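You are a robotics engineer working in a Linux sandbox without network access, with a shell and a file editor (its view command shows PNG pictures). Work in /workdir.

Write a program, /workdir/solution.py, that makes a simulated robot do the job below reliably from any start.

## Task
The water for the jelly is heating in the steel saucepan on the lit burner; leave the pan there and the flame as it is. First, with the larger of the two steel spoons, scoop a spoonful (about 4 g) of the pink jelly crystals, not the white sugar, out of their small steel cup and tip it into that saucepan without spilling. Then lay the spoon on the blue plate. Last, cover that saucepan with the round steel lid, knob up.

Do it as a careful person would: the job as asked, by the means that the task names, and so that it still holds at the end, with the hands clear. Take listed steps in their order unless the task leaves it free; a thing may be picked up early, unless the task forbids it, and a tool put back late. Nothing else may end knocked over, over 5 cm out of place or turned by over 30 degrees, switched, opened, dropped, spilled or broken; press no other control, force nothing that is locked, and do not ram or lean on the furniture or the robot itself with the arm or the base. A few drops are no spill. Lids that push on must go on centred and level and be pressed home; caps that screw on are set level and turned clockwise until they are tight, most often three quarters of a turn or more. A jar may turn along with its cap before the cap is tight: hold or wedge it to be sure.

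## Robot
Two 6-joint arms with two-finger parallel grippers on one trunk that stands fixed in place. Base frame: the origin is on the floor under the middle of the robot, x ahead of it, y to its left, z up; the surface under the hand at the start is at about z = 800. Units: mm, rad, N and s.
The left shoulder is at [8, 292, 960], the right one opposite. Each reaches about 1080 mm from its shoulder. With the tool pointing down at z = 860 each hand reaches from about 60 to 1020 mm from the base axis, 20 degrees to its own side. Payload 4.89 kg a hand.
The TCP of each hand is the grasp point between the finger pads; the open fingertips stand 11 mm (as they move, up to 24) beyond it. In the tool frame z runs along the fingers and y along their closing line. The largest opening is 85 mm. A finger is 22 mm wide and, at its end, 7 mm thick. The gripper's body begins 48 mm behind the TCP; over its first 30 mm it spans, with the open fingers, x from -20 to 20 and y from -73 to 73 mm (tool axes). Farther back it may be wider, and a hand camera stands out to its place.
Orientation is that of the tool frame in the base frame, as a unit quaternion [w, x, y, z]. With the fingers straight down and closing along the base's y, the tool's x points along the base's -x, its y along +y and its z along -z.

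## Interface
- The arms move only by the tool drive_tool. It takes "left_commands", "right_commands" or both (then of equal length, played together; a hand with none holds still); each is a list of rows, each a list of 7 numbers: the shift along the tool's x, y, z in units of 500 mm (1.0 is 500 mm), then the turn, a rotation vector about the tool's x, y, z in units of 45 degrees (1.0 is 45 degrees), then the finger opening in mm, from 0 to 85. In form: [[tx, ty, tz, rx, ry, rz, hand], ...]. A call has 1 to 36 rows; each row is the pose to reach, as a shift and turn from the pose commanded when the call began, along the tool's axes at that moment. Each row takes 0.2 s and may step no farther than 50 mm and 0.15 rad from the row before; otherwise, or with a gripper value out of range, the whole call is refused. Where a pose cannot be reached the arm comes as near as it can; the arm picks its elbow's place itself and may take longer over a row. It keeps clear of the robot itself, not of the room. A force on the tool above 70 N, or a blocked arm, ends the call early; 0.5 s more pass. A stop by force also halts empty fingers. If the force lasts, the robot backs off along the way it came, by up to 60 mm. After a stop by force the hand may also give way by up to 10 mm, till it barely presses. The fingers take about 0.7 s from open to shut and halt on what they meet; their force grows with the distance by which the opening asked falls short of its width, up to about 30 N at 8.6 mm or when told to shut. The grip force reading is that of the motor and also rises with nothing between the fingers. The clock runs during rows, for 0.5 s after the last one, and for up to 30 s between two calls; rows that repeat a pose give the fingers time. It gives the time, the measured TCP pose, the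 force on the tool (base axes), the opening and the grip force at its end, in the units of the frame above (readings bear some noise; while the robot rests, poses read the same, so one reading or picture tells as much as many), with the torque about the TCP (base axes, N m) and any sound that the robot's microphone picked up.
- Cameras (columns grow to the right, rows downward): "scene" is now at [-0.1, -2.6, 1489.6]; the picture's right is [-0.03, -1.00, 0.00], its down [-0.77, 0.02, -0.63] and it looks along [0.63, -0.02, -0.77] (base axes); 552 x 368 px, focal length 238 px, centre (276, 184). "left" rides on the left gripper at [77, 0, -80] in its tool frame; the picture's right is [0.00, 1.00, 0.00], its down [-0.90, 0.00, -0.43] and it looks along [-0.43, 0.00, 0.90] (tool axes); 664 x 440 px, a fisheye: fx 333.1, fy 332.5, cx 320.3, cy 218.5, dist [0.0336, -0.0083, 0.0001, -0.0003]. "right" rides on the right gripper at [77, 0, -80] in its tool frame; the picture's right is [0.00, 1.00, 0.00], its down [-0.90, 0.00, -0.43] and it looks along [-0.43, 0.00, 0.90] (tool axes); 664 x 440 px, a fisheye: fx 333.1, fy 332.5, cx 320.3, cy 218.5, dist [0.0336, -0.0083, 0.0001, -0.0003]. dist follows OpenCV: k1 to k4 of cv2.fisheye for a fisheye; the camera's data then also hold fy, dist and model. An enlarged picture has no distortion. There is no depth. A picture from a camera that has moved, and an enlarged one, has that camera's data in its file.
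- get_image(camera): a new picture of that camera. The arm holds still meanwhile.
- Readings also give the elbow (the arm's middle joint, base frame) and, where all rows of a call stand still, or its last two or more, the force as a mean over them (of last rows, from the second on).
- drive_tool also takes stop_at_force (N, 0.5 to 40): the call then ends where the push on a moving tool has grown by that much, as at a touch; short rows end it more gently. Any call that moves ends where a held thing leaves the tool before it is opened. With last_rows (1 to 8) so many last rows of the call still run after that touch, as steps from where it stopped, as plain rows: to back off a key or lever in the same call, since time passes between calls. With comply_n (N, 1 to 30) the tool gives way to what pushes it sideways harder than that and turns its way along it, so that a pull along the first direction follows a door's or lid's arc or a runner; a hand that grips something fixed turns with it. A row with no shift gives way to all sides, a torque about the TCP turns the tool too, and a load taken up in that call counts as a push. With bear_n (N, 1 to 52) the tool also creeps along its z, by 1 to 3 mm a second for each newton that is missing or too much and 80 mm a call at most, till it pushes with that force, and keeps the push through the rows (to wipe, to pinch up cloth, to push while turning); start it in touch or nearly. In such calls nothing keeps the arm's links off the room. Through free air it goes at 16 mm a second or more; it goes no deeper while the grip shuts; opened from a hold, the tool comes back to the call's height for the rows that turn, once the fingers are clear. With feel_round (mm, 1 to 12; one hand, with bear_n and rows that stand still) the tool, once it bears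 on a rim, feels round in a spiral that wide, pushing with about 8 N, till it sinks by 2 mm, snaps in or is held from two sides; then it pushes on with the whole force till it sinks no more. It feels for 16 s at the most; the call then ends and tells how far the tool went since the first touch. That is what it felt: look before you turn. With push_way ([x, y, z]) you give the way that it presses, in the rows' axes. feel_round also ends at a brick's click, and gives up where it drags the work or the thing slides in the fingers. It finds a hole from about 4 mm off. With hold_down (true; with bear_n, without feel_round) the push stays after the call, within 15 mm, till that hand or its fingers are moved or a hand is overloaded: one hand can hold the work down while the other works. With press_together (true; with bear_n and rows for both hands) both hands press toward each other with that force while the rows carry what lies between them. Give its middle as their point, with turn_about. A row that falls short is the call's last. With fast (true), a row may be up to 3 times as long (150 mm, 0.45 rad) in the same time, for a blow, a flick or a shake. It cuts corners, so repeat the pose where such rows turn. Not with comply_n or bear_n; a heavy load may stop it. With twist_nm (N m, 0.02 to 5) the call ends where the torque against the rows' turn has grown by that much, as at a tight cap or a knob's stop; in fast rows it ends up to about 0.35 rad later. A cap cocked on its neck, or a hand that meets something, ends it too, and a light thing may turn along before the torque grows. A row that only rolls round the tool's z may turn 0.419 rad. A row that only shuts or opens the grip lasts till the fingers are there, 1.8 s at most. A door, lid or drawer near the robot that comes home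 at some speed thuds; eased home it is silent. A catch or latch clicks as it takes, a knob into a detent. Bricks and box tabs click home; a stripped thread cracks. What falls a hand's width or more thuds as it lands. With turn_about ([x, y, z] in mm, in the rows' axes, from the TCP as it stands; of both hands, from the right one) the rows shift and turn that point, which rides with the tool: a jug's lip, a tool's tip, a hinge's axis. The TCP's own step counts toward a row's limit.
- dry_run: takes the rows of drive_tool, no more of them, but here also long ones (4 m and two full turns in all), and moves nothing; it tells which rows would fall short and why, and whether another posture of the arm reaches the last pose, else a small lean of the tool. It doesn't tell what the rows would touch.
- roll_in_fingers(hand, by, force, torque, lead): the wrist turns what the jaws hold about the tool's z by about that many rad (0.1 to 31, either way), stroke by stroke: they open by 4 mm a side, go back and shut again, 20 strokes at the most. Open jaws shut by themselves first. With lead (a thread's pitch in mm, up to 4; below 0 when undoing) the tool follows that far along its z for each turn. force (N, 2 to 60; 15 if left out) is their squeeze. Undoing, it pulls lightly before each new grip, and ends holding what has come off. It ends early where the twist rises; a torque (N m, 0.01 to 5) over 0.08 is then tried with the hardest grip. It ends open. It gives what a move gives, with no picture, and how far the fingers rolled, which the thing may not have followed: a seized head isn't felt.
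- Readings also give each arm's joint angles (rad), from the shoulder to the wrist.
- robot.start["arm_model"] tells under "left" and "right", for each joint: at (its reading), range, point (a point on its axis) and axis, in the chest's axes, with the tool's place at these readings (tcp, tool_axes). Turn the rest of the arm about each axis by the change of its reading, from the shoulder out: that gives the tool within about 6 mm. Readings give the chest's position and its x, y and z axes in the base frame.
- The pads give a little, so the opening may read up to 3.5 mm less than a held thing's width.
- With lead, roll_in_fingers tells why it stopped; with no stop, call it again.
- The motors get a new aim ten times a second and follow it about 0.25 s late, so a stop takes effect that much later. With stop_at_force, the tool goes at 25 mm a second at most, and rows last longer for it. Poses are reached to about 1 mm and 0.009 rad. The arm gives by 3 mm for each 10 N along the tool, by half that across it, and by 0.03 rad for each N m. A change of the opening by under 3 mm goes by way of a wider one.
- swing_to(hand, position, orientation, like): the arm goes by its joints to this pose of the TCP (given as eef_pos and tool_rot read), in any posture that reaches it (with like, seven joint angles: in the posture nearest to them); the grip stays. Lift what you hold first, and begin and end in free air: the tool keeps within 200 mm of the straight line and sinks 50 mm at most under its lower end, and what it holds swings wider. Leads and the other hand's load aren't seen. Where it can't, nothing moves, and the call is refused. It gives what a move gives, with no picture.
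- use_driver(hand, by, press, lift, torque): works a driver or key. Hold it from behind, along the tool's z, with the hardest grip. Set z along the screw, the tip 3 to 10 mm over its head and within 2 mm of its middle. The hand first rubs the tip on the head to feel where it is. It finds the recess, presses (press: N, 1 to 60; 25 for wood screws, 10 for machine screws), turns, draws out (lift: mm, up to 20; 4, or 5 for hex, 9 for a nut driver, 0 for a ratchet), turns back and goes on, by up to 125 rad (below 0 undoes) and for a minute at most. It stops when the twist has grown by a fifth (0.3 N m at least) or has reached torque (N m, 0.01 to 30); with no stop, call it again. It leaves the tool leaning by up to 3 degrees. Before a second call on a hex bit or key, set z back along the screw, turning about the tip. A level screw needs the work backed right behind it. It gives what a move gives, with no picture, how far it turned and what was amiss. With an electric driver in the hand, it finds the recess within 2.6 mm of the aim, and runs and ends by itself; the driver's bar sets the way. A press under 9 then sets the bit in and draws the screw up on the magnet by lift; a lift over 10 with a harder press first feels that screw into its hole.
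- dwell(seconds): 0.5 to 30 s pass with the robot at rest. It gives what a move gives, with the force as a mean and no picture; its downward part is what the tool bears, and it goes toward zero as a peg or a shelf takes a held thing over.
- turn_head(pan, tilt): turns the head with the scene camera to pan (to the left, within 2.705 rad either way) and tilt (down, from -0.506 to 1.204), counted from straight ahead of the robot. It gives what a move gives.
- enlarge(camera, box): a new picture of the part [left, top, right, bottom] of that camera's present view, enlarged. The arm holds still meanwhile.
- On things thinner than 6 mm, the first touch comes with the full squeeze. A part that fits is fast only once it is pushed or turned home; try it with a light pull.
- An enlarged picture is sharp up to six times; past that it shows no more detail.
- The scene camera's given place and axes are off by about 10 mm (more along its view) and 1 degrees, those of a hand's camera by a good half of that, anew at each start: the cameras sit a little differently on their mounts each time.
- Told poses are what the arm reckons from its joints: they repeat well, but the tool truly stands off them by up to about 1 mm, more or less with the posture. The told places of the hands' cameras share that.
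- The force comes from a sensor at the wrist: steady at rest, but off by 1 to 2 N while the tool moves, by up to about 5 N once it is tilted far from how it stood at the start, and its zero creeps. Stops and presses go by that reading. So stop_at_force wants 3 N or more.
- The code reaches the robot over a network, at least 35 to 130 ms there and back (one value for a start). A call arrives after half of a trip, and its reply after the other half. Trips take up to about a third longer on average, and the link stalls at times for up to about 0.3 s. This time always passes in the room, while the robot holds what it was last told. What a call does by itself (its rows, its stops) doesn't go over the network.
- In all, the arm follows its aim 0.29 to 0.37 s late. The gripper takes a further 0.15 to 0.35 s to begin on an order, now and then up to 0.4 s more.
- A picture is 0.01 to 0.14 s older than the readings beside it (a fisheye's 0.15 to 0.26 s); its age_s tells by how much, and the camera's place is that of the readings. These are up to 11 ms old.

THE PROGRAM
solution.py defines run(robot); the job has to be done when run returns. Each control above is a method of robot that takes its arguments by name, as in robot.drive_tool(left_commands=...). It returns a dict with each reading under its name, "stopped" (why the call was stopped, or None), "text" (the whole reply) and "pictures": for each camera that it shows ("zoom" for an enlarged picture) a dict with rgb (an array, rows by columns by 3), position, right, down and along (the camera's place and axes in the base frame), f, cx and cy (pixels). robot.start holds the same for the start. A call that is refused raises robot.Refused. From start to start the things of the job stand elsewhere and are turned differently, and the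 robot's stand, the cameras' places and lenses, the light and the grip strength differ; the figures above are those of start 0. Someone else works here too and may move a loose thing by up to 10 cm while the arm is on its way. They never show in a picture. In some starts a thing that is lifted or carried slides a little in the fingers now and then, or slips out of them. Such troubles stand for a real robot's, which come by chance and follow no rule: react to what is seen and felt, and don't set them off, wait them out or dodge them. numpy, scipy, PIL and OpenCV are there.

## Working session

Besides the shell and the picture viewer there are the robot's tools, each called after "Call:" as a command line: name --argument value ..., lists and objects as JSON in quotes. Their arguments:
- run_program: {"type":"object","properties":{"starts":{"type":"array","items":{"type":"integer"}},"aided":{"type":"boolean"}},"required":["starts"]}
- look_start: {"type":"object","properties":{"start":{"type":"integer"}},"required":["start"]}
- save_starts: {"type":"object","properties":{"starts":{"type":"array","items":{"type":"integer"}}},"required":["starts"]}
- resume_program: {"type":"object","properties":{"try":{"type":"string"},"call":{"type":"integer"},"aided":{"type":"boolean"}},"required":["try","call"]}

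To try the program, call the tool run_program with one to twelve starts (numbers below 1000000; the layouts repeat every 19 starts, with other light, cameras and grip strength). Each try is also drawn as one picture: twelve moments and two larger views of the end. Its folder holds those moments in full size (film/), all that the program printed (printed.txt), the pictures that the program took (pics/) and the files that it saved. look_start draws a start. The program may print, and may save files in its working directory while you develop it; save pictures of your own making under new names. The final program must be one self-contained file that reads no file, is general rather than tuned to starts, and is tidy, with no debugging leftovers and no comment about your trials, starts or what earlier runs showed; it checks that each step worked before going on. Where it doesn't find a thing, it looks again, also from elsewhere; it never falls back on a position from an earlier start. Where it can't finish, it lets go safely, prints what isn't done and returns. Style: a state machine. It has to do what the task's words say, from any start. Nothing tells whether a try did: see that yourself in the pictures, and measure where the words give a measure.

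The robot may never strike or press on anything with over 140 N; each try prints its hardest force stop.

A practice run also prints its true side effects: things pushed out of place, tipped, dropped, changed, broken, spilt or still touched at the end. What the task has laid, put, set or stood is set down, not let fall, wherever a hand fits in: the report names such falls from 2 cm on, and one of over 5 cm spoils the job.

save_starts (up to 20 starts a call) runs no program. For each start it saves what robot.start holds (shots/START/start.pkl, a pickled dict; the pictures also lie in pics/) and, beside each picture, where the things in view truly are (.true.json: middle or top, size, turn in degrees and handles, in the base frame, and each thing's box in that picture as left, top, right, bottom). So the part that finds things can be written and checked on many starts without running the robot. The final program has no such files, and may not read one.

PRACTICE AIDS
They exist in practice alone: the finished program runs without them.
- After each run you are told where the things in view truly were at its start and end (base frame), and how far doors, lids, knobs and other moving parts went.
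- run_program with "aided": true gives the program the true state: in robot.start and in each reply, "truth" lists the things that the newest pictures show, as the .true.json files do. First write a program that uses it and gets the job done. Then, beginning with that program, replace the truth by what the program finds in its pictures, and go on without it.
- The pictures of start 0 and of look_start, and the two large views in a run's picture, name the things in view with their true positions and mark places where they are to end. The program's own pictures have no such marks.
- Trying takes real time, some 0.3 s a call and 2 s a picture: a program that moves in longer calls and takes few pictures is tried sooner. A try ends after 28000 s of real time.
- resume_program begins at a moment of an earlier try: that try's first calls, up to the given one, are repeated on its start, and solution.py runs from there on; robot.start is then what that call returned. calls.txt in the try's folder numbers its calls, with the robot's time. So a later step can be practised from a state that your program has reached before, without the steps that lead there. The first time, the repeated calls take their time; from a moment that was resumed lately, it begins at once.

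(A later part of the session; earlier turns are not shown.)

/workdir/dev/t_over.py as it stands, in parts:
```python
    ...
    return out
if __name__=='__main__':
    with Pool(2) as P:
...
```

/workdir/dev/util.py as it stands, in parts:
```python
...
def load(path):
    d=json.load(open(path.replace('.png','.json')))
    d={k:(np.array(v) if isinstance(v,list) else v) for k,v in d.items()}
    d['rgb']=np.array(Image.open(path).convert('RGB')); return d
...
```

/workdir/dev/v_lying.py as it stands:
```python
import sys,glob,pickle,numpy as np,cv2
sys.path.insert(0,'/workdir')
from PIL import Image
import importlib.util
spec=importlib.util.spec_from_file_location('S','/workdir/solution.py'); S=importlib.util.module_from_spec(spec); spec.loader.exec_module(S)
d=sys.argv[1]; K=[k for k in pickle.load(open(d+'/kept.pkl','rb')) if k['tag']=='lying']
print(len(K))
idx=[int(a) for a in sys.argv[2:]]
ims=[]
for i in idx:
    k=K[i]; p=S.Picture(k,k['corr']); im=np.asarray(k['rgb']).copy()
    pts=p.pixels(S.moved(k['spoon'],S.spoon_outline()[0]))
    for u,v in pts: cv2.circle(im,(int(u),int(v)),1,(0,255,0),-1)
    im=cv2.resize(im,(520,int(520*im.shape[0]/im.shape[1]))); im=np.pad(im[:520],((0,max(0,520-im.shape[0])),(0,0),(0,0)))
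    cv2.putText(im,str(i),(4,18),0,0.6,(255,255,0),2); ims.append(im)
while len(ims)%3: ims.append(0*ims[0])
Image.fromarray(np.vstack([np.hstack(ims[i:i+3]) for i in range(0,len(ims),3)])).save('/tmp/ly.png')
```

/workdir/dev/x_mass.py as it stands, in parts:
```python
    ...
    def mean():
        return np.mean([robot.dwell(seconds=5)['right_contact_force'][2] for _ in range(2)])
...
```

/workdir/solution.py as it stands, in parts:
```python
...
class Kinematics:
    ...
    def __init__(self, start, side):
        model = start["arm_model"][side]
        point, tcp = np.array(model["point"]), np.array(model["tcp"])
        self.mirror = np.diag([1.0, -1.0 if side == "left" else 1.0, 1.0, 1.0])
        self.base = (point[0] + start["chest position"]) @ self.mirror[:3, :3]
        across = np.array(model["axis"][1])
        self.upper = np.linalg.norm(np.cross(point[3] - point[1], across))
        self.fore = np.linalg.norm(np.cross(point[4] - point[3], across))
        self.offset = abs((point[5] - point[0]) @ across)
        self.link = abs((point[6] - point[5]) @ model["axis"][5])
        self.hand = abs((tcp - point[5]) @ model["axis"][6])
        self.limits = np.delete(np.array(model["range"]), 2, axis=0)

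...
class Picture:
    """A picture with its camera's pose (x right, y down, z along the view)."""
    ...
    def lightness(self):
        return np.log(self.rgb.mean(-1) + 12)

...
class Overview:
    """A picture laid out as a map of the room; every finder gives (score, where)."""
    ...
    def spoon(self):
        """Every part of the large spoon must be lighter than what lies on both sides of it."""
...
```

```bash
cd /workdir && cut -c1-200 runs/035_start121/log.txt | head -24; ls runs/035_start121/pics | grep png | head -24| paste -sd' '; python3 dev/v_lying.py runs/035_start121 0 1 2
```

```text
[survey] {'cup': (0.77, array([462., 158.])), 'plate': (0.61, array([ 542., -242.])), 'lid': (0.84, array([562., 314.])), 'spoon': (0.58, array([ 546., -222.]))}
[find_pan] pan 0.71 [860.   54.  991.5]
[resume] [calibrate_right] view 1.0 view 1.0 view 1.0 view 1.0 calibrated [465.9 152.6 841.5] [-1.1  2.3  2.8] 0.26
measure pan 1.0 [865.4  50.  991.5] [ 5.4 -4.   0. ] 0.28
[take_spoon] lying roll -12.0 0.86 0.98 spoon [ 546.4 -231.9  813.4] 117.2 0.98 over False 0.98 0.88
lying roll -13.0 0.76 0.89 spoon [ 544.9 -227.8  813.2] 116.7 0.89 over False 0.89 0.75
aside 1.15
lying roll -9.0 0.8 0.84 spoon [ 540.9 -229.2  813.2] 114.5 0.8 over False 0.8 0.67
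aside -4.26
reached [-0.54  0.02 -0.56]
gripped 40.0 True 6.9 [0.2 2.1 0.5]
take_spoon: what was held has slipped out
[recover] [survey] {'cup': (0.77, array([462., 158.])), 'plate': (0.63, array([ 542., -246.])), 'lid': (0.85, array([562., 306.])), 'spoon': (0.48, array([ 548., -254.]))}
survey: the spoon is not to be seen
[recover] [survey] {'cup': (0.76, array([462., 158.])), 'plate': (0.63, array([ 542., -246.])), 'lid': (0.85, array([562., 306.])), 'spoon': (0.48, array([ 550., -258.]))}
survey: the spoon is not to be seen
[recover] [survey] {'cup': (0.77, array([464., 158.])), 'plate': (0.63, array([ 542., -246.])), 'lid': (0.85, array([562., 306.])), 'spoon': (0.48, array([ 550., -258.]))}
survey: the spoon is not to be seen
[recover] [survey] {'cup': (0.76, array([462., 158.])), 'plate': (0.63, array([ 542., -246.])), 'lid': (0.85, array([562., 306.])), 'spoon': (0.47, array([ 550., -258.]))}
survey: the spoon is not to be seen
[recover] [survey] {'cup': (0.78, array([462., 158.])), 'plate': (0.63, array([ 542., -246.])), 'lid': (0.85, array([562., 306.])), 'spoon': (0.47, array([ 550., -258.]))}
survey: the spoon is not to be seen
[recover] [survey] {'cup': (0.75, array([462., 158.])), 'plate': (0.63, array([ 542., -246.])), 'lid': (0.85, array([562., 306.])), 'spoon': (0.48, array([ 550., -258.]))}
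survey: the spoon is not to be seen
124_left.png 126_right.png 129_left.png 132_right.png 136_left.png 139_right.png 143_left.png 147_right.png 150_zoom.png 152_zoom.png 156_zoom.png 158_zoom.png 159_zoom.png 161_zoom.png 163_zoom.png 166_zoom.png 169_zoom.png 177_right.png 179_left.png 182_right.png 186_left.png 189_right.png 193_left.png 196_right.png
3
```

View /tmp/ly.png

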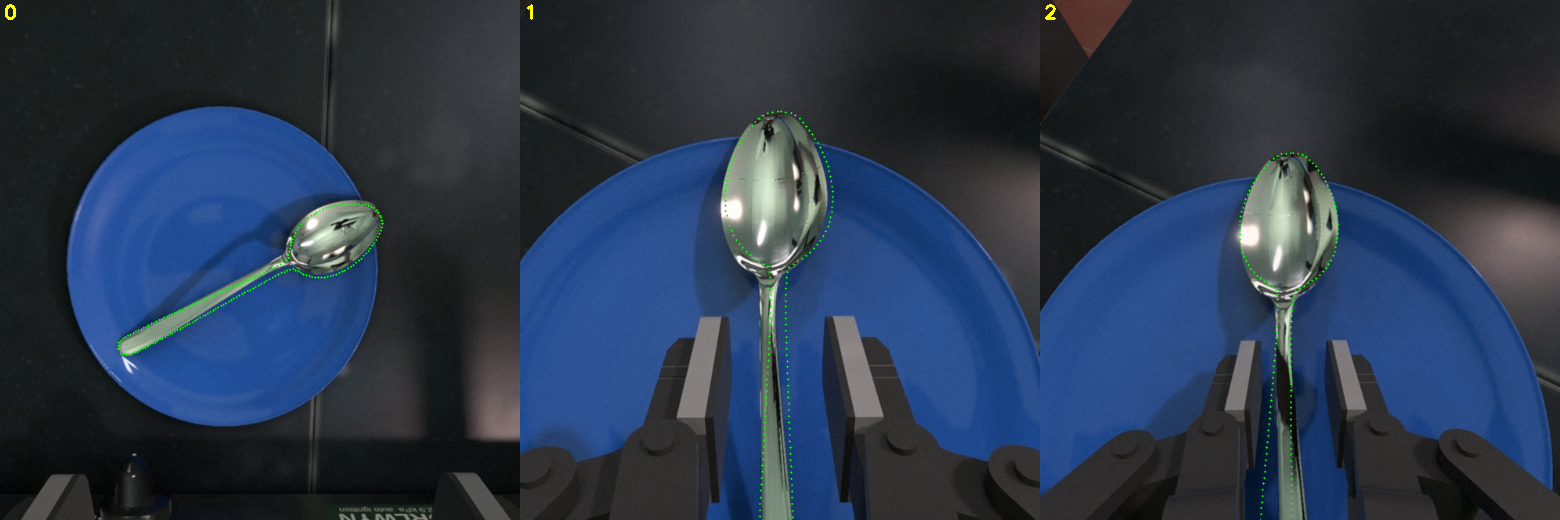

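```bash
cd /workdir && cat > dev/t_red.py <<'EOF'
import sys,glob,json,numpy as np,builtins,re
sys.path.insert(0,'/workdir')
from solution import *
from PIL import Image
print=builtins.print
from multiprocessing import Pool
def job(f):
    d=json.load(open(f.replace('.png','.json'))); d['rgb']=np.asarray(Image.open(f).convert('RGB'))
    if d['along'][2]>-0.85 or d['position'][2]<1300: return None
    p=Picture(d,np.eye(4)); y=d['position'][1]; out=[]
    for light in (p.lightness(),np.log(p.rgb[...,:2].mean(-1)+12),np.log(p.rgb[...,0]+12)):
        o=Overview(p,(230,y-560),(840,y+560)); o.light=light; s,pose=o.spoon(); out.append((round(s,2),*pose[:2,3].round().astype(int).tolist()))
    return f[5:].replace('pics/',''),out
if __name__=='__main__':
    F=sorted(glob.glob('runs/035*/pics/1[278]*_right.png'))+[sorted(glob.glob(d+'/pics/00[1-4]_right.png'))[0] for d in sorted(glob.glob('runs/033*')+glob.glob('runs/027*'))]+[sorted(glob.glob(d+'/pics/00[1-7]_left.png'))[0] for d in sorted(glob.glob('runs/033*'))]
    with Pool(2) as P:
        for r in P.map(job,F):
            if r: print(*r)
EOF
timeout 560 python3 dev/t_red.py
```

```text
035_start121/126_right.png [(0.52, 544, -225), (0.74, 546, -229), (0.83, 546, -229)]
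035_start121/177_right.png [(0.43, 412, -652), (0.63, 550, -254), (0.77, 550, -254)]
035_start121/182_right.png [(0.48, 546, -253), (0.73, 546, -253), (0.85, 546, -251)]
035_start121/189_right.png [(0.42, 512, -558), (0.63, 550, -244), (0.76, 550, -242)]
027_start109/002_right.png [(0.39, 518, -544), (0.43, 408, -652), (0.48, 408, -650)]
027_start110/002_right.png [(0.81, 558, -151), (0.82, 560, -151), (0.81, 558, -151)]
027_start111/002_right.png [(0.62, 482, 19), (0.63, 482, 19), (0.61, 366, -641)]
027_start112/002_right.png [(0.64, 560, -19), (0.64, 560, -19), (0.6, 560, -19)]
027_start113/002_right.png [(0.59, 512, -17), (0.6, 510, -17), (0.58, 406, -647)]
027_start114/002_right.png [(0.73, 482, -41), (0.74, 482, -41), (0.71, 482, -41)]
027_start115/002_right.png [(0.73, 824, -33), (0.74, 824, -33), (0.73, 824, -33)]
027_start116/002_right.png [(0.84, 442, -114), (0.84, 442, -114), (0.84, 442, -114)]
027_start117/002_right.png [(0.6, 490, -47), (0.61, 490, -47), (0.58, 498, -43)]
027_start118/002_right.png [(0.62, 556, -18), (0.63, 556, -18), (0.58, 556, -18)]
027_start119/002_right.png [(0.7, 518, -59), (0.7, 518, -59), (0.66, 518, -59)]
027_start120/002_right.png [(0.68, 828, -54), (0.75, 828, -64), (0.77, 828, -64)]
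033_start121/002_right.png [(0.6, 518, 31), (0.6, 518, 31), (0.58, 412, -649)]
033_start122/002_right.png [(0.85, 430, 13), (0.86, 430, 13), (0.86, 430, 13)]
033_start123/002_right.png [(0.82, 386, -99), (0.83, 386, -99), (0.83, 386, -99)]
033_start124/002_right.png [(0.85, 530, -128), (0.86, 530, -128), (0.85, 530, -128)]
033_start125/002_right.png [(0.74, 440, 49), (0.75, 440, 49), (0.73, 440, 49)]
033_start126/002_right.png [(0.75, 556, -94), (0.76, 556, -94), (0.74, 556, -94)]
033_start127/002_right.png [(0.42, 554, 46), (0.52, 404, -650), (0.58, 404, -650)]
033_start128/002_right.png [(0.39, 580, 25), (0.46, 414, -651), (0.52, 414, -651)]
033_start129/002_right.png [(0.78, 552, -149), (0.8, 552, -149), (0.78, 552, -149)]
033_start130/002_right.png [(0.57, 474, 20), (0.58, 474, 20), (0.61, 362, -646)]
033_start131/002_right.png [(0.64, 546, -18), (0.64, 546, -18), (0.6, 546, -18)]
033_start132/002_right.png [(0.6, 518, -20), (0.61, 518, -20), (0.55, 516, -20)]
033_start121/005_left.png [(0.85, 522, 29), (0.86, 522, 29), (0.87, 522, 29)]
033_start122/005_left.png [(0.89, 426, 18), (0.9, 426, 18), (0.9, 426, 18)]
033_start123/005_left.png [(0.79, 388, -93), (0.8, 388, -93), (0.81, 390, -93)]
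033_start124/005_left.png [(0.77, 532, -140), (0.78, 532, -140), (0.78, 532, -140)]
033_start125/005_left.png [(0.86, 444, 38), (0.87, 444, 38), (0.86, 444, 38)]
033_start126/005_left.png [(0.75, 542, -102), (0.76, 542, -102), (0.77, 542, -102)]
033_start127/005_left.png [(0.83, 564, 36), (0.85, 564, 36), (0.85, 564, 36)]
033_start128/005_left.png [(0.83, 584, 32), (0.85, 584, 32), (0.84, 584, 32)]
033_start129/005_left.png [(0.68, 546, -150), (0.69, 534, -150), (0.71, 534, -150)]
033_start130/005_left.png [(0.87, 478, 13), (0.87, 476, 13), (0.87, 478, 13)]
033_start131/005_left.png [(0.77, 560, -16), (0.78, 560, -16), (0.78, 560, -16)]
033_start132/005_left.png [(0.86, 516, -26), (0.87, 516, -26), (0.88, 516, -26)]
```

```bash
cd /workdir && ls && wc -l src/*.py && cat dev/final.sh dev/build.sh && grep -n "def spoon" -A75 src/d_find.py
```

```text
__pycache__
dev
pics
runs
shots
solution.py
src
start0
  431 src/a_core.py
   86 src/b_camera.py
  103 src/c_rims.py
  231 src/d_find.py
   24 src/e_load.py
  758 src/f_job.py
 1633 total
#!/bin/bash
cd /workdir; cat src/*.py | grep -v "# DEBUG" > solution.py; python3 -m py_compile solution.py && wc -l solution.py; awk 'length>100{print FILENAME": "FNR": "length": "$0}' solution.py; python3 -m pyflakes solution.py 2>/dev/null
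#!/bin/bash
cd /workdir; cat src/*.py "$@" > solution.py; python3 -m py_compile solution.py && wc -l solution.py
17:def spoon_outline(first=-95.0, last=95.0):
18-    """Points on the spoon's edge between two places along it, and the edge's way there."""
19-    length = np.r_[0, np.cumsum(np.linalg.norm(np.diff(SPOON_SHAPE, axis=0), axis=1))]
20-    marks = np.arange(0.5, length[-1], 2.0)
21-    side = np.stack([np.interp(marks, length, column) for column in SPOON_SHAPE.T], axis=1)
22-    side = side[(side[:, 0] >= first) & (side[:, 0] <= last)]
23-    ways = unit(np.gradient(side, axis=0))
24-    return np.vstack([side, side * (1, -1, 1)]), np.vstack([ways, ways * (1, -1, 1)])
25-
26-
27-def lid_outline(span):
28-    """The same for the lid's knob and its rim, up to `span` degrees to each side."""
29-    rim, knob = np.radians(np.r_[-span:span:3]), np.radians(np.r_[-50:51:10, 130:231:10])
30-    points = [LID_RADIUS * heading(a) + LID_EDGE * Z for a in rim]
31-    points += [KNOB + KNOB_RADIUS * heading(a) for a in knob]
32-    return np.array(points), np.array([heading(a + math.pi / 2) for a in np.r_[rim, knob]])
33-
34-
35-def sharp_edges(picture):
36-    """Edges as vectors: size 1 if sharp, angle twice the gradient's.
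37-
38-    What steel mirrors is blurred, so those edges count for little.
39-    """
40-    colours = np.log(picture.rgb + 25)
41-
42-    def squared_slopes(blur):
43-        down, right = np.gradient(cv2.GaussianBlur(colours, (0, 0), blur), axis=(0, 1))
44-        return ((right + 1j * down) ** 2).mean(-1)
45-
46-    fine, coarse = squared_slopes(1.0), squared_slopes(3.0)
47-    excess = np.sqrt(np.abs(fine)) - np.sqrt(np.abs(coarse))
48-    edges = fine / (np.abs(fine) + 1e-9) * np.tanh(np.maximum(excess, 0) / 0.02)
49-    return np.dstack([edges.real, edges.imag]).astype(np.float32)
50-
51-
52-def fit_outline(picture, outline, pose, pivot, shifts, turns, inertia=0.0):
53-    """Fit the outline of a thing that may be off `pose` by these shifts and turns (degrees).
54-
55-    `inertia` favours the fit that moves it least.  Returns the pose and the share of the
56-    outline on which an edge shows.
57-    """
58-    points, ways = outline[0] - pivot, outline[1]
59-    pose = pose @ shift(pivot)
60-    edges, grain = sharp_edges(picture), picture.grain(moved(pose, points.mean(0)))
61-    swings = np.cross(np.eye(3)[:, None], points)
62-    levers = np.r_[1, 1, 1, np.sqrt((swings ** 2).sum(-1).mean(-1))]
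63-    reach, gone, step = np.r_[shifts, np.radians(turns)] * levers, np.zeros(6), 1.0
64-    while np.prod(2 * np.ceil(reach / step) + 1) > 50000:
65-        step *= 1.1
66-    while True:
67-        axes = [np.linspace(-r, r, 2 * math.ceil(r / step - 1e-6) + 1) for r in reach]
68-        trials = np.stack(np.meshgrid(*axes), axis=-1).reshape(-1, 6) / levers
69-        along = (picture.pixels(moved(pose, points + ways))
70-                 - picture.pixels(moved(pose, points))) @ (1, 1j)
71-        across = -(along / np.abs(along)) ** 2
72-        blur = max(0.6 * step / grain, 0.8)
73-        soft = cv2.GaussianBlur(edges, (0, 0), blur) * math.hypot(1, blur)
74-        found = []
75-        for some in np.array_split(trials, len(trials) // 1000 + 1):
76-            turned = points @ Rotation.from_rotvec(some[:, 3:]).as_matrix().transpose(0, 2, 1)
77-            found.append(picture.sample(moved(pose, turned + some[:, None, :3]), soft)[0])
78-        found = np.concatenate(found)
79-        agree = np.minimum(found[..., 0] * across.real + found[..., 1] * across.imag, 1)
80-        best = (agree.mean(1) - inertia * np.linalg.norm((gone + trials) * levers, axis=1)).argmax()
81-        pose, gone = pose @ shift(trials[best, :3]) @ turn(trials[best, 3:]), gone + trials[best]
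82-        if step < 0.4:
83-            return pose @ shift(-pivot), (agree[best] > 0.25).mean()
84-        step /= 2
85-        reach = np.minimum(reach, step * int(20000 ** (1 / np.count_nonzero(reach)) / 2))
86-
87-
88-def fit_lying_spoon(picture, pose, reach, outline):
89-    """The spoon, lying within `reach` of `pose`.  If it lies askew, the pose it has upright."""
90-    upright, share = fit_outline(picture, outline, pose, 0 * Z, (reach, reach, 0),
91-                                 (0, 0, 0.45 * reach + 1.3))
92-    askew, askew_share = fit_outline(picture, outline, upright, 0 * Z, (2, 4, 0), (19, 0, 2))
--
211:    def spoon(self):
212-        """Every part of the large spoon must be lighter than what lies on both sides of it."""
213-        layer, inside = self.layer(self.light, COUNTER + 10)
214-        x, y = self.kernel_axes(104)
215-        found = (0.0, None)
216-        for yaw in np.radians(np.arange(0, 360, 4.0)):
217-            cos, sin = math.cos(yaw), math.sin(yaw)
218-            along, aside = x * cos + y * sin, y * cos - x * sin
219-            half = np.interp(along, SPOON_SHAPE[:, 0], SPOON_SHAPE[:, 1])
220-            contrasts = []
221-            for first, last in ((-92, -50), (-50, -10), (-10, 28), (40, 92)):
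222-                part = (along > first) & (along <= last)
223-                core = part & (np.abs(aside) <= np.maximum(half - 1, 2))
224-                flanks = [part & (s * aside > half + 3) & (s * aside < half + 9) for s in (-1, 1)]
225-                contrasts.append(np.minimum(*[self.mean_under(
226-                    layer, core / core.sum() - flank / flank.sum(), 1.0) for flank in flanks]))
227-            contrasts = np.tanh(np.array(contrasts) / 0.8)
228-            score, place = self.best((contrasts.min(0) + contrasts.mean(0)) / 2 * inside, COUNTER)
229-            if score > found[0]:
230-                found = (score, frame(place, yaw))
231-        return found
```

```bash
cd /workdir && cat src/a_core.py
```

```text
"""Scoop jelly crystals into the saucepan, lay the spoon on the plate, put the lid on.

The right hand works the spoon and the left hand the lid.  All places come from the
hand cameras, which are calibrated on the way.  Units: mm, rad, g.  Poses are 4 x 4
matrices in the base frame.

The states of `Job`, in the order in which they run when all goes well:

    survey, find_pan, calibrate_right, take_spoon, go_to_cup, scoop, shed, weigh, pour,
    lay_spoon, check_spoon, calibrate_left, take_lid, cover, check_lid

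`resume` picks the next part of the job.  `relay_spoon`, `drag_spoon`, `turn_spoon_over`,
`unload` and `put_lid_back` lead to a better grasp.  Any trouble leads to `recover`, and too
much of it to `give_up`.
"""
import itertools
import math
from collections import Counter, namedtuple

import cv2
import numpy as np
from scipy.optimize import least_squares
from scipy.spatial.distance import cdist
from scipy.spatial.transform import Rotation

X, Y, Z = np.eye(3)
rad = math.radians

COUNTER = 800.0
CUP_RADIUS, CUP_HEIGHT = 42.1, 41.5
PLATE_RADIUS, PLATE_HEIGHT = 100.6, 19.5
LID_RADIUS, LID_EDGE, LID_HEIGHT, LID_SEAT = 78.5, 4.7, 33.0, 2.0
PAN_RADIUS, PAN_RIM = 72.0, 991.5


class Trouble(Exception):
    """A step did not work out; the state machine decides how to go on."""


# ---------------------------------------------------------------- geometry

def unit(v):
    v = np.asarray(v, float)
    return v / np.linalg.norm(v, axis=-1, keepdims=True)


def wrap(angle):
    return (angle + math.pi) % (2 * math.pi) - math.pi


def heading(yaw):
    return np.array([math.cos(yaw), math.sin(yaw), 0.0])


def shift(v):
    pose = np.eye(4)
    pose[:3, 3] = v
    return pose


def turn(v):
    pose = np.eye(4)
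    pose[:3, :3] = Rotation.from_rotvec(v).as_matrix()
    return pose


def frame(place, yaw=0.0, pitch=0.0, roll=0.0):
    """A frame at `place` whose x heads along `yaw` and dips by `pitch`."""
    return shift(place) @ turn(yaw * Z) @ turn(pitch * Y) @ turn(roll * X)


def inv(pose):
    return np.linalg.inv(pose)


def moved(pose, points):
    return np.asarray(points, float) @ pose[:3, :3].T + pose[:3, 3]


def rotvec(pose):
    return Rotation.from_matrix(pose[..., :3, :3]).as_rotvec()


def yaw_of(pose):
    return math.atan2(pose[1, 0], pose[0, 0])


def gap(a, b):
    """Distance and angle between two poses."""
    return np.linalg.norm(a[:3, 3] - b[:3, 3]), np.linalg.norm(rotvec(inv(a) @ b))


def straight(poses, step=35.0, angle=0.12):
    """Straight moves through `poses`, cut into short steps; the first pose is kept."""
    path = [poses[0]]
    for a, b in zip(poses, poses[1:]):
        way, spin = b[:3, 3] - a[:3, 3], rotvec(inv(a) @ b)
        n = math.ceil(max(np.linalg.norm(way) / step, np.linalg.norm(spin) / angle) - 1e-6)
        path += [shift(way * k / n) @ a @ turn(spin * k / n) for k in range(1, n + 1)]


def leaning_tool(lean):
    """Tool axes for a grasp from above and behind, the camera over the thing's +x side."""
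    return turn(-lean * Y) @ turn(math.pi * X)


# ---------------------------------------------------------------- arm model

class Kinematics:
    """One arm in its elbow-up posture.  The left arm is the right one's mirror image."""

    def __init__(self, start, side):
        model = start["arm_model"][side]
        point, tcp = np.array(model["point"]), np.array(model["tcp"])
        self.mirror = np.diag([1.0, -1.0 if side == "left" else 1.0, 1.0, 1.0])
        self.base = (point[0] + start["chest position"]) @ self.mirror[:3, :3]
        across = np.array(model["axis"][1])
        self.upper = np.linalg.norm(np.cross(point[3] - point[1], across))
        self.fore = np.linalg.norm(np.cross(point[4] - point[3], across))
        self.offset = abs((point[5] - point[0]) @ across)
        self.link = abs((point[6] - point[5]) @ model["axis"][5])
        self.hand = abs((tcp - point[5]) @ model["axis"][6])
        self.limits = np.delete(np.array(model["range"]), 2, axis=0)

    def joints(self, poses):
        """Joint angles for each pose; NaN where it is out of reach."""
        poses = self.mirror @ np.reshape(poses, (-1, 4, 4)) @ self.mirror
        x, z = poses[:, :3, 0], poses[:, :3, 2]
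        wrist = poses[:, :3, 3] - self.hand * z - self.base
        with np.errstate(invalid="ignore", divide="ignore"):
            pan = (np.arctan2(wrist[:, 1], wrist[:, 0])
                   - np.arcsin(self.offset / np.hypot(wrist[:, 0], wrist[:, 1])))
            out = np.stack([np.cos(pan), np.sin(pan), 0 * pan], axis=1)
            across = np.cross(Z, out)
            link = unit(np.cross(z, across))
            end = wrist - self.link * link
            a, b = (end * out).sum(1), end[:, 2]
            elbow = np.arccos((a * a + b * b - self.upper ** 2 - self.fore ** 2)
                              / (2 * self.upper * self.fore))
            lift = np.arctan2(a, b) - np.arctan2(self.fore * np.sin(elbow),
                                                 self.upper + self.fore * np.cos(elbow))
            bend = lift + elbow + math.pi / 2 - np.arctan2((link * out).sum(1), link[:, 2])
            middle = self.limits[3].mean()
            swing = np.arccos((z * across).sum(1))
            spin = np.arctan2((np.cross(x, link) * z).sum(1), -(link * x).sum(1))
            return np.stack([pan, lift, elbow, wrap(bend - middle) + middle, swing, spin], axis=1)

    def chain(self, joints):
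        """Tool poses, and the elbow, the forearm's end and the two wrist centres."""
        pan, lift, elbow, bend, swing, spin = np.reshape(joints, (-1, 6)).T[:, :, None]
        out = np.cos(pan) * X + np.sin(pan) * Y
        across = np.cross(Z, out)

        def leaning(angle):
            return np.sin(angle) * out + np.cos(angle) * Z

        knee = self.base + self.upper * leaning(lift)
        end = knee + self.fore * leaning(lift + elbow)
        link = leaning(lift + elbow + math.pi / 2 - bend)
        inner = end + self.offset * across
        wrist = inner + self.link * link
        z = np.cos(swing) * across + np.sin(swing) * np.cross(across, link)
        x = -np.cos(spin) * link - np.sin(spin) * np.cross(z, link)
        poses = np.tile(np.eye(4), (len(z), 1, 1))
        poses[:, :3] = np.stack([x, np.cross(z, x), z, wrist + self.hand * z], axis=2)
        points = np.stack([knee, end, inner, wrist], axis=1) @ self.mirror[:3, :3]
        return self.mirror @ poses @ self.mirror, points

    def slack(self, joints):
        """The least angle to a joint's stop, a stretched or folded elbow, or a straight wrist."""
        if np.isnan(joints).any() or np.abs(np.diff(joints, axis=0)).max(initial=0) > 1.0:
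            return -1.0
        return min((joints - self.limits[:, 0]).min(), (self.limits[:, 1] - joints).min(),
                   joints[:, 2].min() - 0.2, 2.65 - joints[:, 2].max(),
                   np.sin(joints[:, 4]).min() - 0.25)


def hand_spheres(opening):
    """The hand as spheres (x, y, z, radius) in the tool frame; the pads' twelve come first."""
    half = opening / 2
    tip = math.sqrt(57.5 ** 2 - (half - 5.5) ** 2) - 33
    finger = ((7, half + 3.5, tip - 4, 4.2), (6, half + 5, tip - 16, 6), (5, half + 5, tip - 29, 7),
              (10, half + 8, tip - 44, 10), (2, half + 22, tip - 51, 12),
              (2, half / 2 + 37, tip / 2 - 61, 15), (0, 52, -72, 22))
    body = [(0, 0, -80, 32), (0, 0, -115, 44), (0, 0, -155, 42), (0, 0, -195, 42),
            (0, 0, -255, 52), (83, 0, -103, 25), (55, 0, -120, 13), (-40, 0, -105, 29)]
    return np.array([(i * x, k * y, z, r) for x, y, z, r in finger
                     for i in (-1, 1) for k in (-1, 1)] + body)


def carried(spheres, pose):
    return np.c_[moved(pose, spheres[:, :3]), spheres[:, 3]]


def box_distance(points, low, high):
    excess = np.maximum(np.subtract(low, points), points - high)
    return np.linalg.norm(np.maximum(excess, 0), axis=-1) + np.minimum(excess.max(-1), 0)


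def post_distance(points, centre, radius, top):
    side = np.linalg.norm(points[..., :2] - centre[:2], axis=-1) - radius
    up = points[..., 2] - top
    return np.hypot(np.maximum(side, 0), np.maximum(up, 0)) + np.minimum(np.maximum(side, up), 0)


def rod_distance(points, a, b):
    t = np.clip(((points - a) * (b - a)).sum(-1) / ((b - a) ** 2).sum(-1), 0, 1)
    return np.linalg.norm(points - a - t[..., None] * (b - a), axis=-1)


class Room:
    """What has been found so far, and the space that the arms must keep out of."""

    def __init__(self):
        self.cup = self.plate = self.lid = self.pan = None
        self.arms = {}

    def distance(self, points, ignore=()):
        """How far each point is from the nearest thing.  The stove's zones go by the pan."""
        far = 1e4
        parts = {"counter": points[..., 2] - COUNTER,
                 "stand": box_distance(points, (-far, -150, 0), (110, 150, 1650))}
        for name, radius, height in (("cup", CUP_RADIUS, CUP_HEIGHT + 1),
                                     ("plate", PLATE_RADIUS, PLATE_HEIGHT + 1)):
            centre = getattr(self, name)
            if centre is not None:
                parts[name] = post_distance(points, centre, radius, centre[2] + height)
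        if self.lid is not None:
            parts["lid"] = np.minimum(
                post_distance(points, self.lid, LID_RADIUS, self.lid[2] + 12),
                post_distance(points, self.lid, 16, self.lid[2] + LID_HEIGHT))
        if self.pan is None:
            parts["stove"] = box_distance(points, (600, -far, 0), (far, far, 1040))
        else:
            x, y, rim = self.pan
            parts["pan"] = post_distance(points, self.pan, PAN_RADIUS + 2, rim + 2)
            parts["handle"] = rod_distance(points, self.pan + (-88, 5, -8),
                                           self.pan + (-202, 12, 24)) - 19
            parts["stove"] = np.minimum.reduce([
                box_distance(points, (x - 172, y - 540, 0), (far, y + 165, COUNTER + 92)),
                box_distance(points, (x - 120, y - 470, 0), (far, y + 115, COUNTER + 115)),
                *(box_distance(points, (x - 205, y + knob - 24, COUNTER + 32),
                               (far, y + knob + 24, COUNTER + 80)) for knob in (3, -352))])
            parts["wall and kitchenware"] = np.minimum.reduce([
                post_distance(points, self.pan + (-121, 315, 0), 92, COUNTER + 60),
                box_distance(points, (x - 215, y + 400, 0), (far, far, COUNTER + 45)),
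                box_distance(points, (x - 40, y + 160, 0), (far, far, COUNTER + 130)),
                box_distance(points, (x + 40, y + 400, 0), (far, far, COUNTER + 260)),
                x + 185 - points[..., 0]])
        return np.minimum.reduce([d for name, d in parts.items() if name not in ignore])


class Arm:
    """One arm: its readings, checked paths and moves."""

    def __init__(self, robot, side, room):
        self.robot, self.side, self.room = robot, side, room
        self.model = Kinematics(robot.start, side)
        self.opening, self.came_from = 85.0, None
        self.let_go()
        self.read(robot.start)

    def hold(self, pose, spheres):
        """Note that the hand holds a thing of that shape at `pose` in the tool frame."""
        self.held, self.load = pose, carried(spheres, pose)

    def let_go(self):
        self.held, self.load = None, np.zeros((0, 4))

    def check_hold(self):
        if self.width < 1:
            self.let_go()
            raise Trouble(f"{self.side} arm: the fingers are empty")

    def holding(self, pose, point=(0, 0, 0)):
        """The tool pose that puts that point of the held thing at `pose`."""
        return pose @ shift(np.negative(point)) @ inv(self.held)

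    def read(self, reply):
        w, x, y, z = reply[self.side + "_tool_rot"]
        self.pose = shift(reply[self.side + "_eef_pos"])
        self.pose[:3, :3] = Rotation.from_quat([x, y, z, w]).as_matrix()
        self.width = reply[self.side + "_gripper_width"]
        self.force = np.array(reply[self.side + "_contact_force"])  # DEBUG
        joints = np.delete(reply[self.side + "_joint angles"], 2)
        self.room.arms[self.side] = self.body(joints, hand_spheres(self.width))[0]

    def body(self, joints, spheres):
        """For each posture, the arm's seven spheres and then these, given in the tool frame."""
        poses, points = self.model.chain(joints)
        knee, end, inner, wrist = np.moveaxis(points, 1, 0)
        links = np.stack([knee, (2 * knee + end) / 3, (knee + 2 * end) / 3, end,
                          (end + inner) / 2, inner, (inner + wrist) / 2], axis=1)
        hand = np.einsum("nij,kj->nki", poses[:, :3, :3], spheres[:, :3]) + poses[:, None, :3, 3]
        radii = np.r_[75, 55, 50, 60, 50, 62, 45, spheres[:, 3]]
        return np.dstack([np.concatenate([links, hand], axis=1), np.tile(radii, (len(poses), 1))])

    def clearance(self, path, touch=(), opening=None, load=None, slack=0.02):
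        """The least gap to the room along `path`; the pads and the load may `touch` things."""
        joints = self.model.joints(path)
        if self.model.slack(joints) < slack:
            return -math.inf
        load = self.load if load is None else load
        hand = hand_spheres(self.opening if opening is None else opening)
        body = self.body(joints, np.vstack([load, hand]))
        centres, radii = body[..., :3], body[0, :, 3]
        gaps = self.room.distance(centres)
        tips = slice(7, 7 + len(load) + 12)
        gaps[:, tips] = self.room.distance(centres[:, tips], touch)
        forearm = rod_distance(centres[:, 7:], centres[:, :1], centres[:, 3:4]) - 45
        other = self.room.arms["left" if self.side == "right" else "right"]
        between = cdist(centres.reshape(-1, 3), other[:, :3]) - other[:, 3] - 15
        gaps[:, 7:] = np.minimum(gaps[:, 7:], forearm)
        return (np.minimum(gaps, between.min(1).reshape(gaps.shape)) - radii).min()

    def merit(self, poses, touch, opening=None, load=None, least=6):
        """How well the straight moves through `poses` suit the arm; 0 if they don't."""
        path = straight(poses, 25, 0.2)
        room = self.clearance(path, touch, opening, load, slack=0.06)
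        if room < least:
            return 0.0
        return math.tanh(room / 20) + math.tanh(self.model.slack(self.model.joints(path)) / 0.3)

    def follow(self, path, **options):
        """Drive from the present pose through `path` and settle.  Returns why it stopped."""
        todo = [*path[1:], path[-1], path[-1]]
        while todo:
            base, rows = inv(self.pose), []
            while todo and len(rows) < 36:
                step = base @ todo[0]
                if rows and np.linalg.norm(rotvec(step)) > 2.8:
                    break
                rows.append([*(step[:3, 3] / 500).tolist(), *(rotvec(step) / rad(45)).tolist(),
                             float(self.opening)])
                aim = todo.pop(0)
            reply = self.robot.drive_tool(**{self.side + "_commands": rows}, **options)
            self.read(reply)
            if "left the tool" in (reply["stopped"] or ""):
                self.let_go()
                raise Trouble("what was held has slipped out")
            if reply["stopped"]:
                return reply["stopped"]
            distance, angle = gap(self.pose, aim)
            if distance > 6 or angle > 0.05:
                return "the arm fell short"
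        return None

    def move(self, *poses, step=35.0, angle=0.12):
        """Straight moves that must not be stopped."""
        self.run(straight([self.pose, *poses], step, angle))

    def run(self, path):
        stopped = self.follow(path)
        if stopped:
            raise Trouble(f"{self.side} arm: {stopped}")

    def feel(self, pose, force, step=4.0):
        """A slow straight move that ends at a touch.  Tells whether it did."""
        stopped = self.follow(straight([self.pose, pose], step, 0.05), stop_at_force=force)
        return stopped is not None

    def rise(self, height):
        """Go straight up, or also back toward the shoulder where that is out of reach."""
        shoulder = moved(self.model.mirror, self.model.base)
        homeward = unit((shoulder - self.pose[:3, 3]) * (1, 1, 0))
        for back in (0, 20, 50):
            way = [shift(15 * Z) @ self.pose, shift(height * Z + back * homeward) @ self.pose]
            if self.model.slack(self.model.joints(way)) > 0:
                break
        self.move(*way, step=15)

    def grip(self, opening):
        self.opening = opening
        self.read(self.robot.drive_tool(**{self.side + "_commands": [[0.0] * 6 + [opening]] * 2}))

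    def release(self):
        self.grip(self.width + 17)
        self.let_go()
        self.rise(60)

    def lower(self, pose, step=4.0):
        """Lower what is held toward `pose` till it rests on something, let go and rise."""
        if not self.feel(pose, 4, step):
            raise Trouble("there is nothing to bear what is held")
        print("set down", (self.pose - pose)[:3, 3].round(1), self.force)  # DEBUG
        self.release()

    def set_down(self, *poses):
        """Set down what is held at the first of these tool poses that the arm can get to."""
        self.travel(*(shift(45 * Z) @ pose for pose in poses))
        self.lower(shift(-55 * Z) @ self.pose)

    def by_joints(self, a, b):
        """The path from pose a to pose b on which every joint turns evenly."""
        ends = self.model.joints([a, b])
        if np.isnan(ends).any():
            return None
        fine = self.model.chain(np.linspace(ends[0], ends[1], 400))[0]
        effort = np.maximum(np.linalg.norm(np.diff(fine[:, :3, 3], axis=0), axis=1) / 40,
                            np.linalg.norm(rotvec(inv(fine[:-1]) @ fine[1:]), axis=1) / 0.125)
        effort = np.r_[0, np.cumsum(effort)]
        marks = np.linspace(0, effort[-1], max(2, math.ceil(effort[-1]) + 1))
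        return fine[np.minimum(np.searchsorted(effort, marks), len(fine) - 1)]

    def route(self, goal, opening=None, heights=(0, 920, 980, 1050, 1120, 1200)):
        """A clear path to `goal`, over the top of things if need be; None if there is none."""
        start = self.pose
        there = self.clearance(goal, opening=opening)
        if there < 0:
            return None
        needed = min(26, there, self.clearance(start, opening=opening, slack=-0.05)) - 1
        for *backs, height in itertools.product((0, 120), (0, 120), heights):
            a, b = (shift(max(0, height - pose[2, 3]) * Z - back * X) @ pose
                    for pose, back in zip((start, goal), backs))
            middle = self.by_joints(a, b)
            if middle is not None:
                path = np.vstack([straight([start, a])[:-1], middle, straight([b, goal])[1:]])
                if self.clearance(path, opening=opening, slack=-0.05) >= needed:
                    return path
        return None

    def travel(self, *goals, opening=None):
        """Go to the first of `goals` to which there is a clear way."""
        if opening is not None:
            self.opening = opening
        for goal in goals:
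            path = self.route(goal)
            if path is not None:
                return self.run(path)
        raise Trouble(f"{self.side} arm: no clear way")
```

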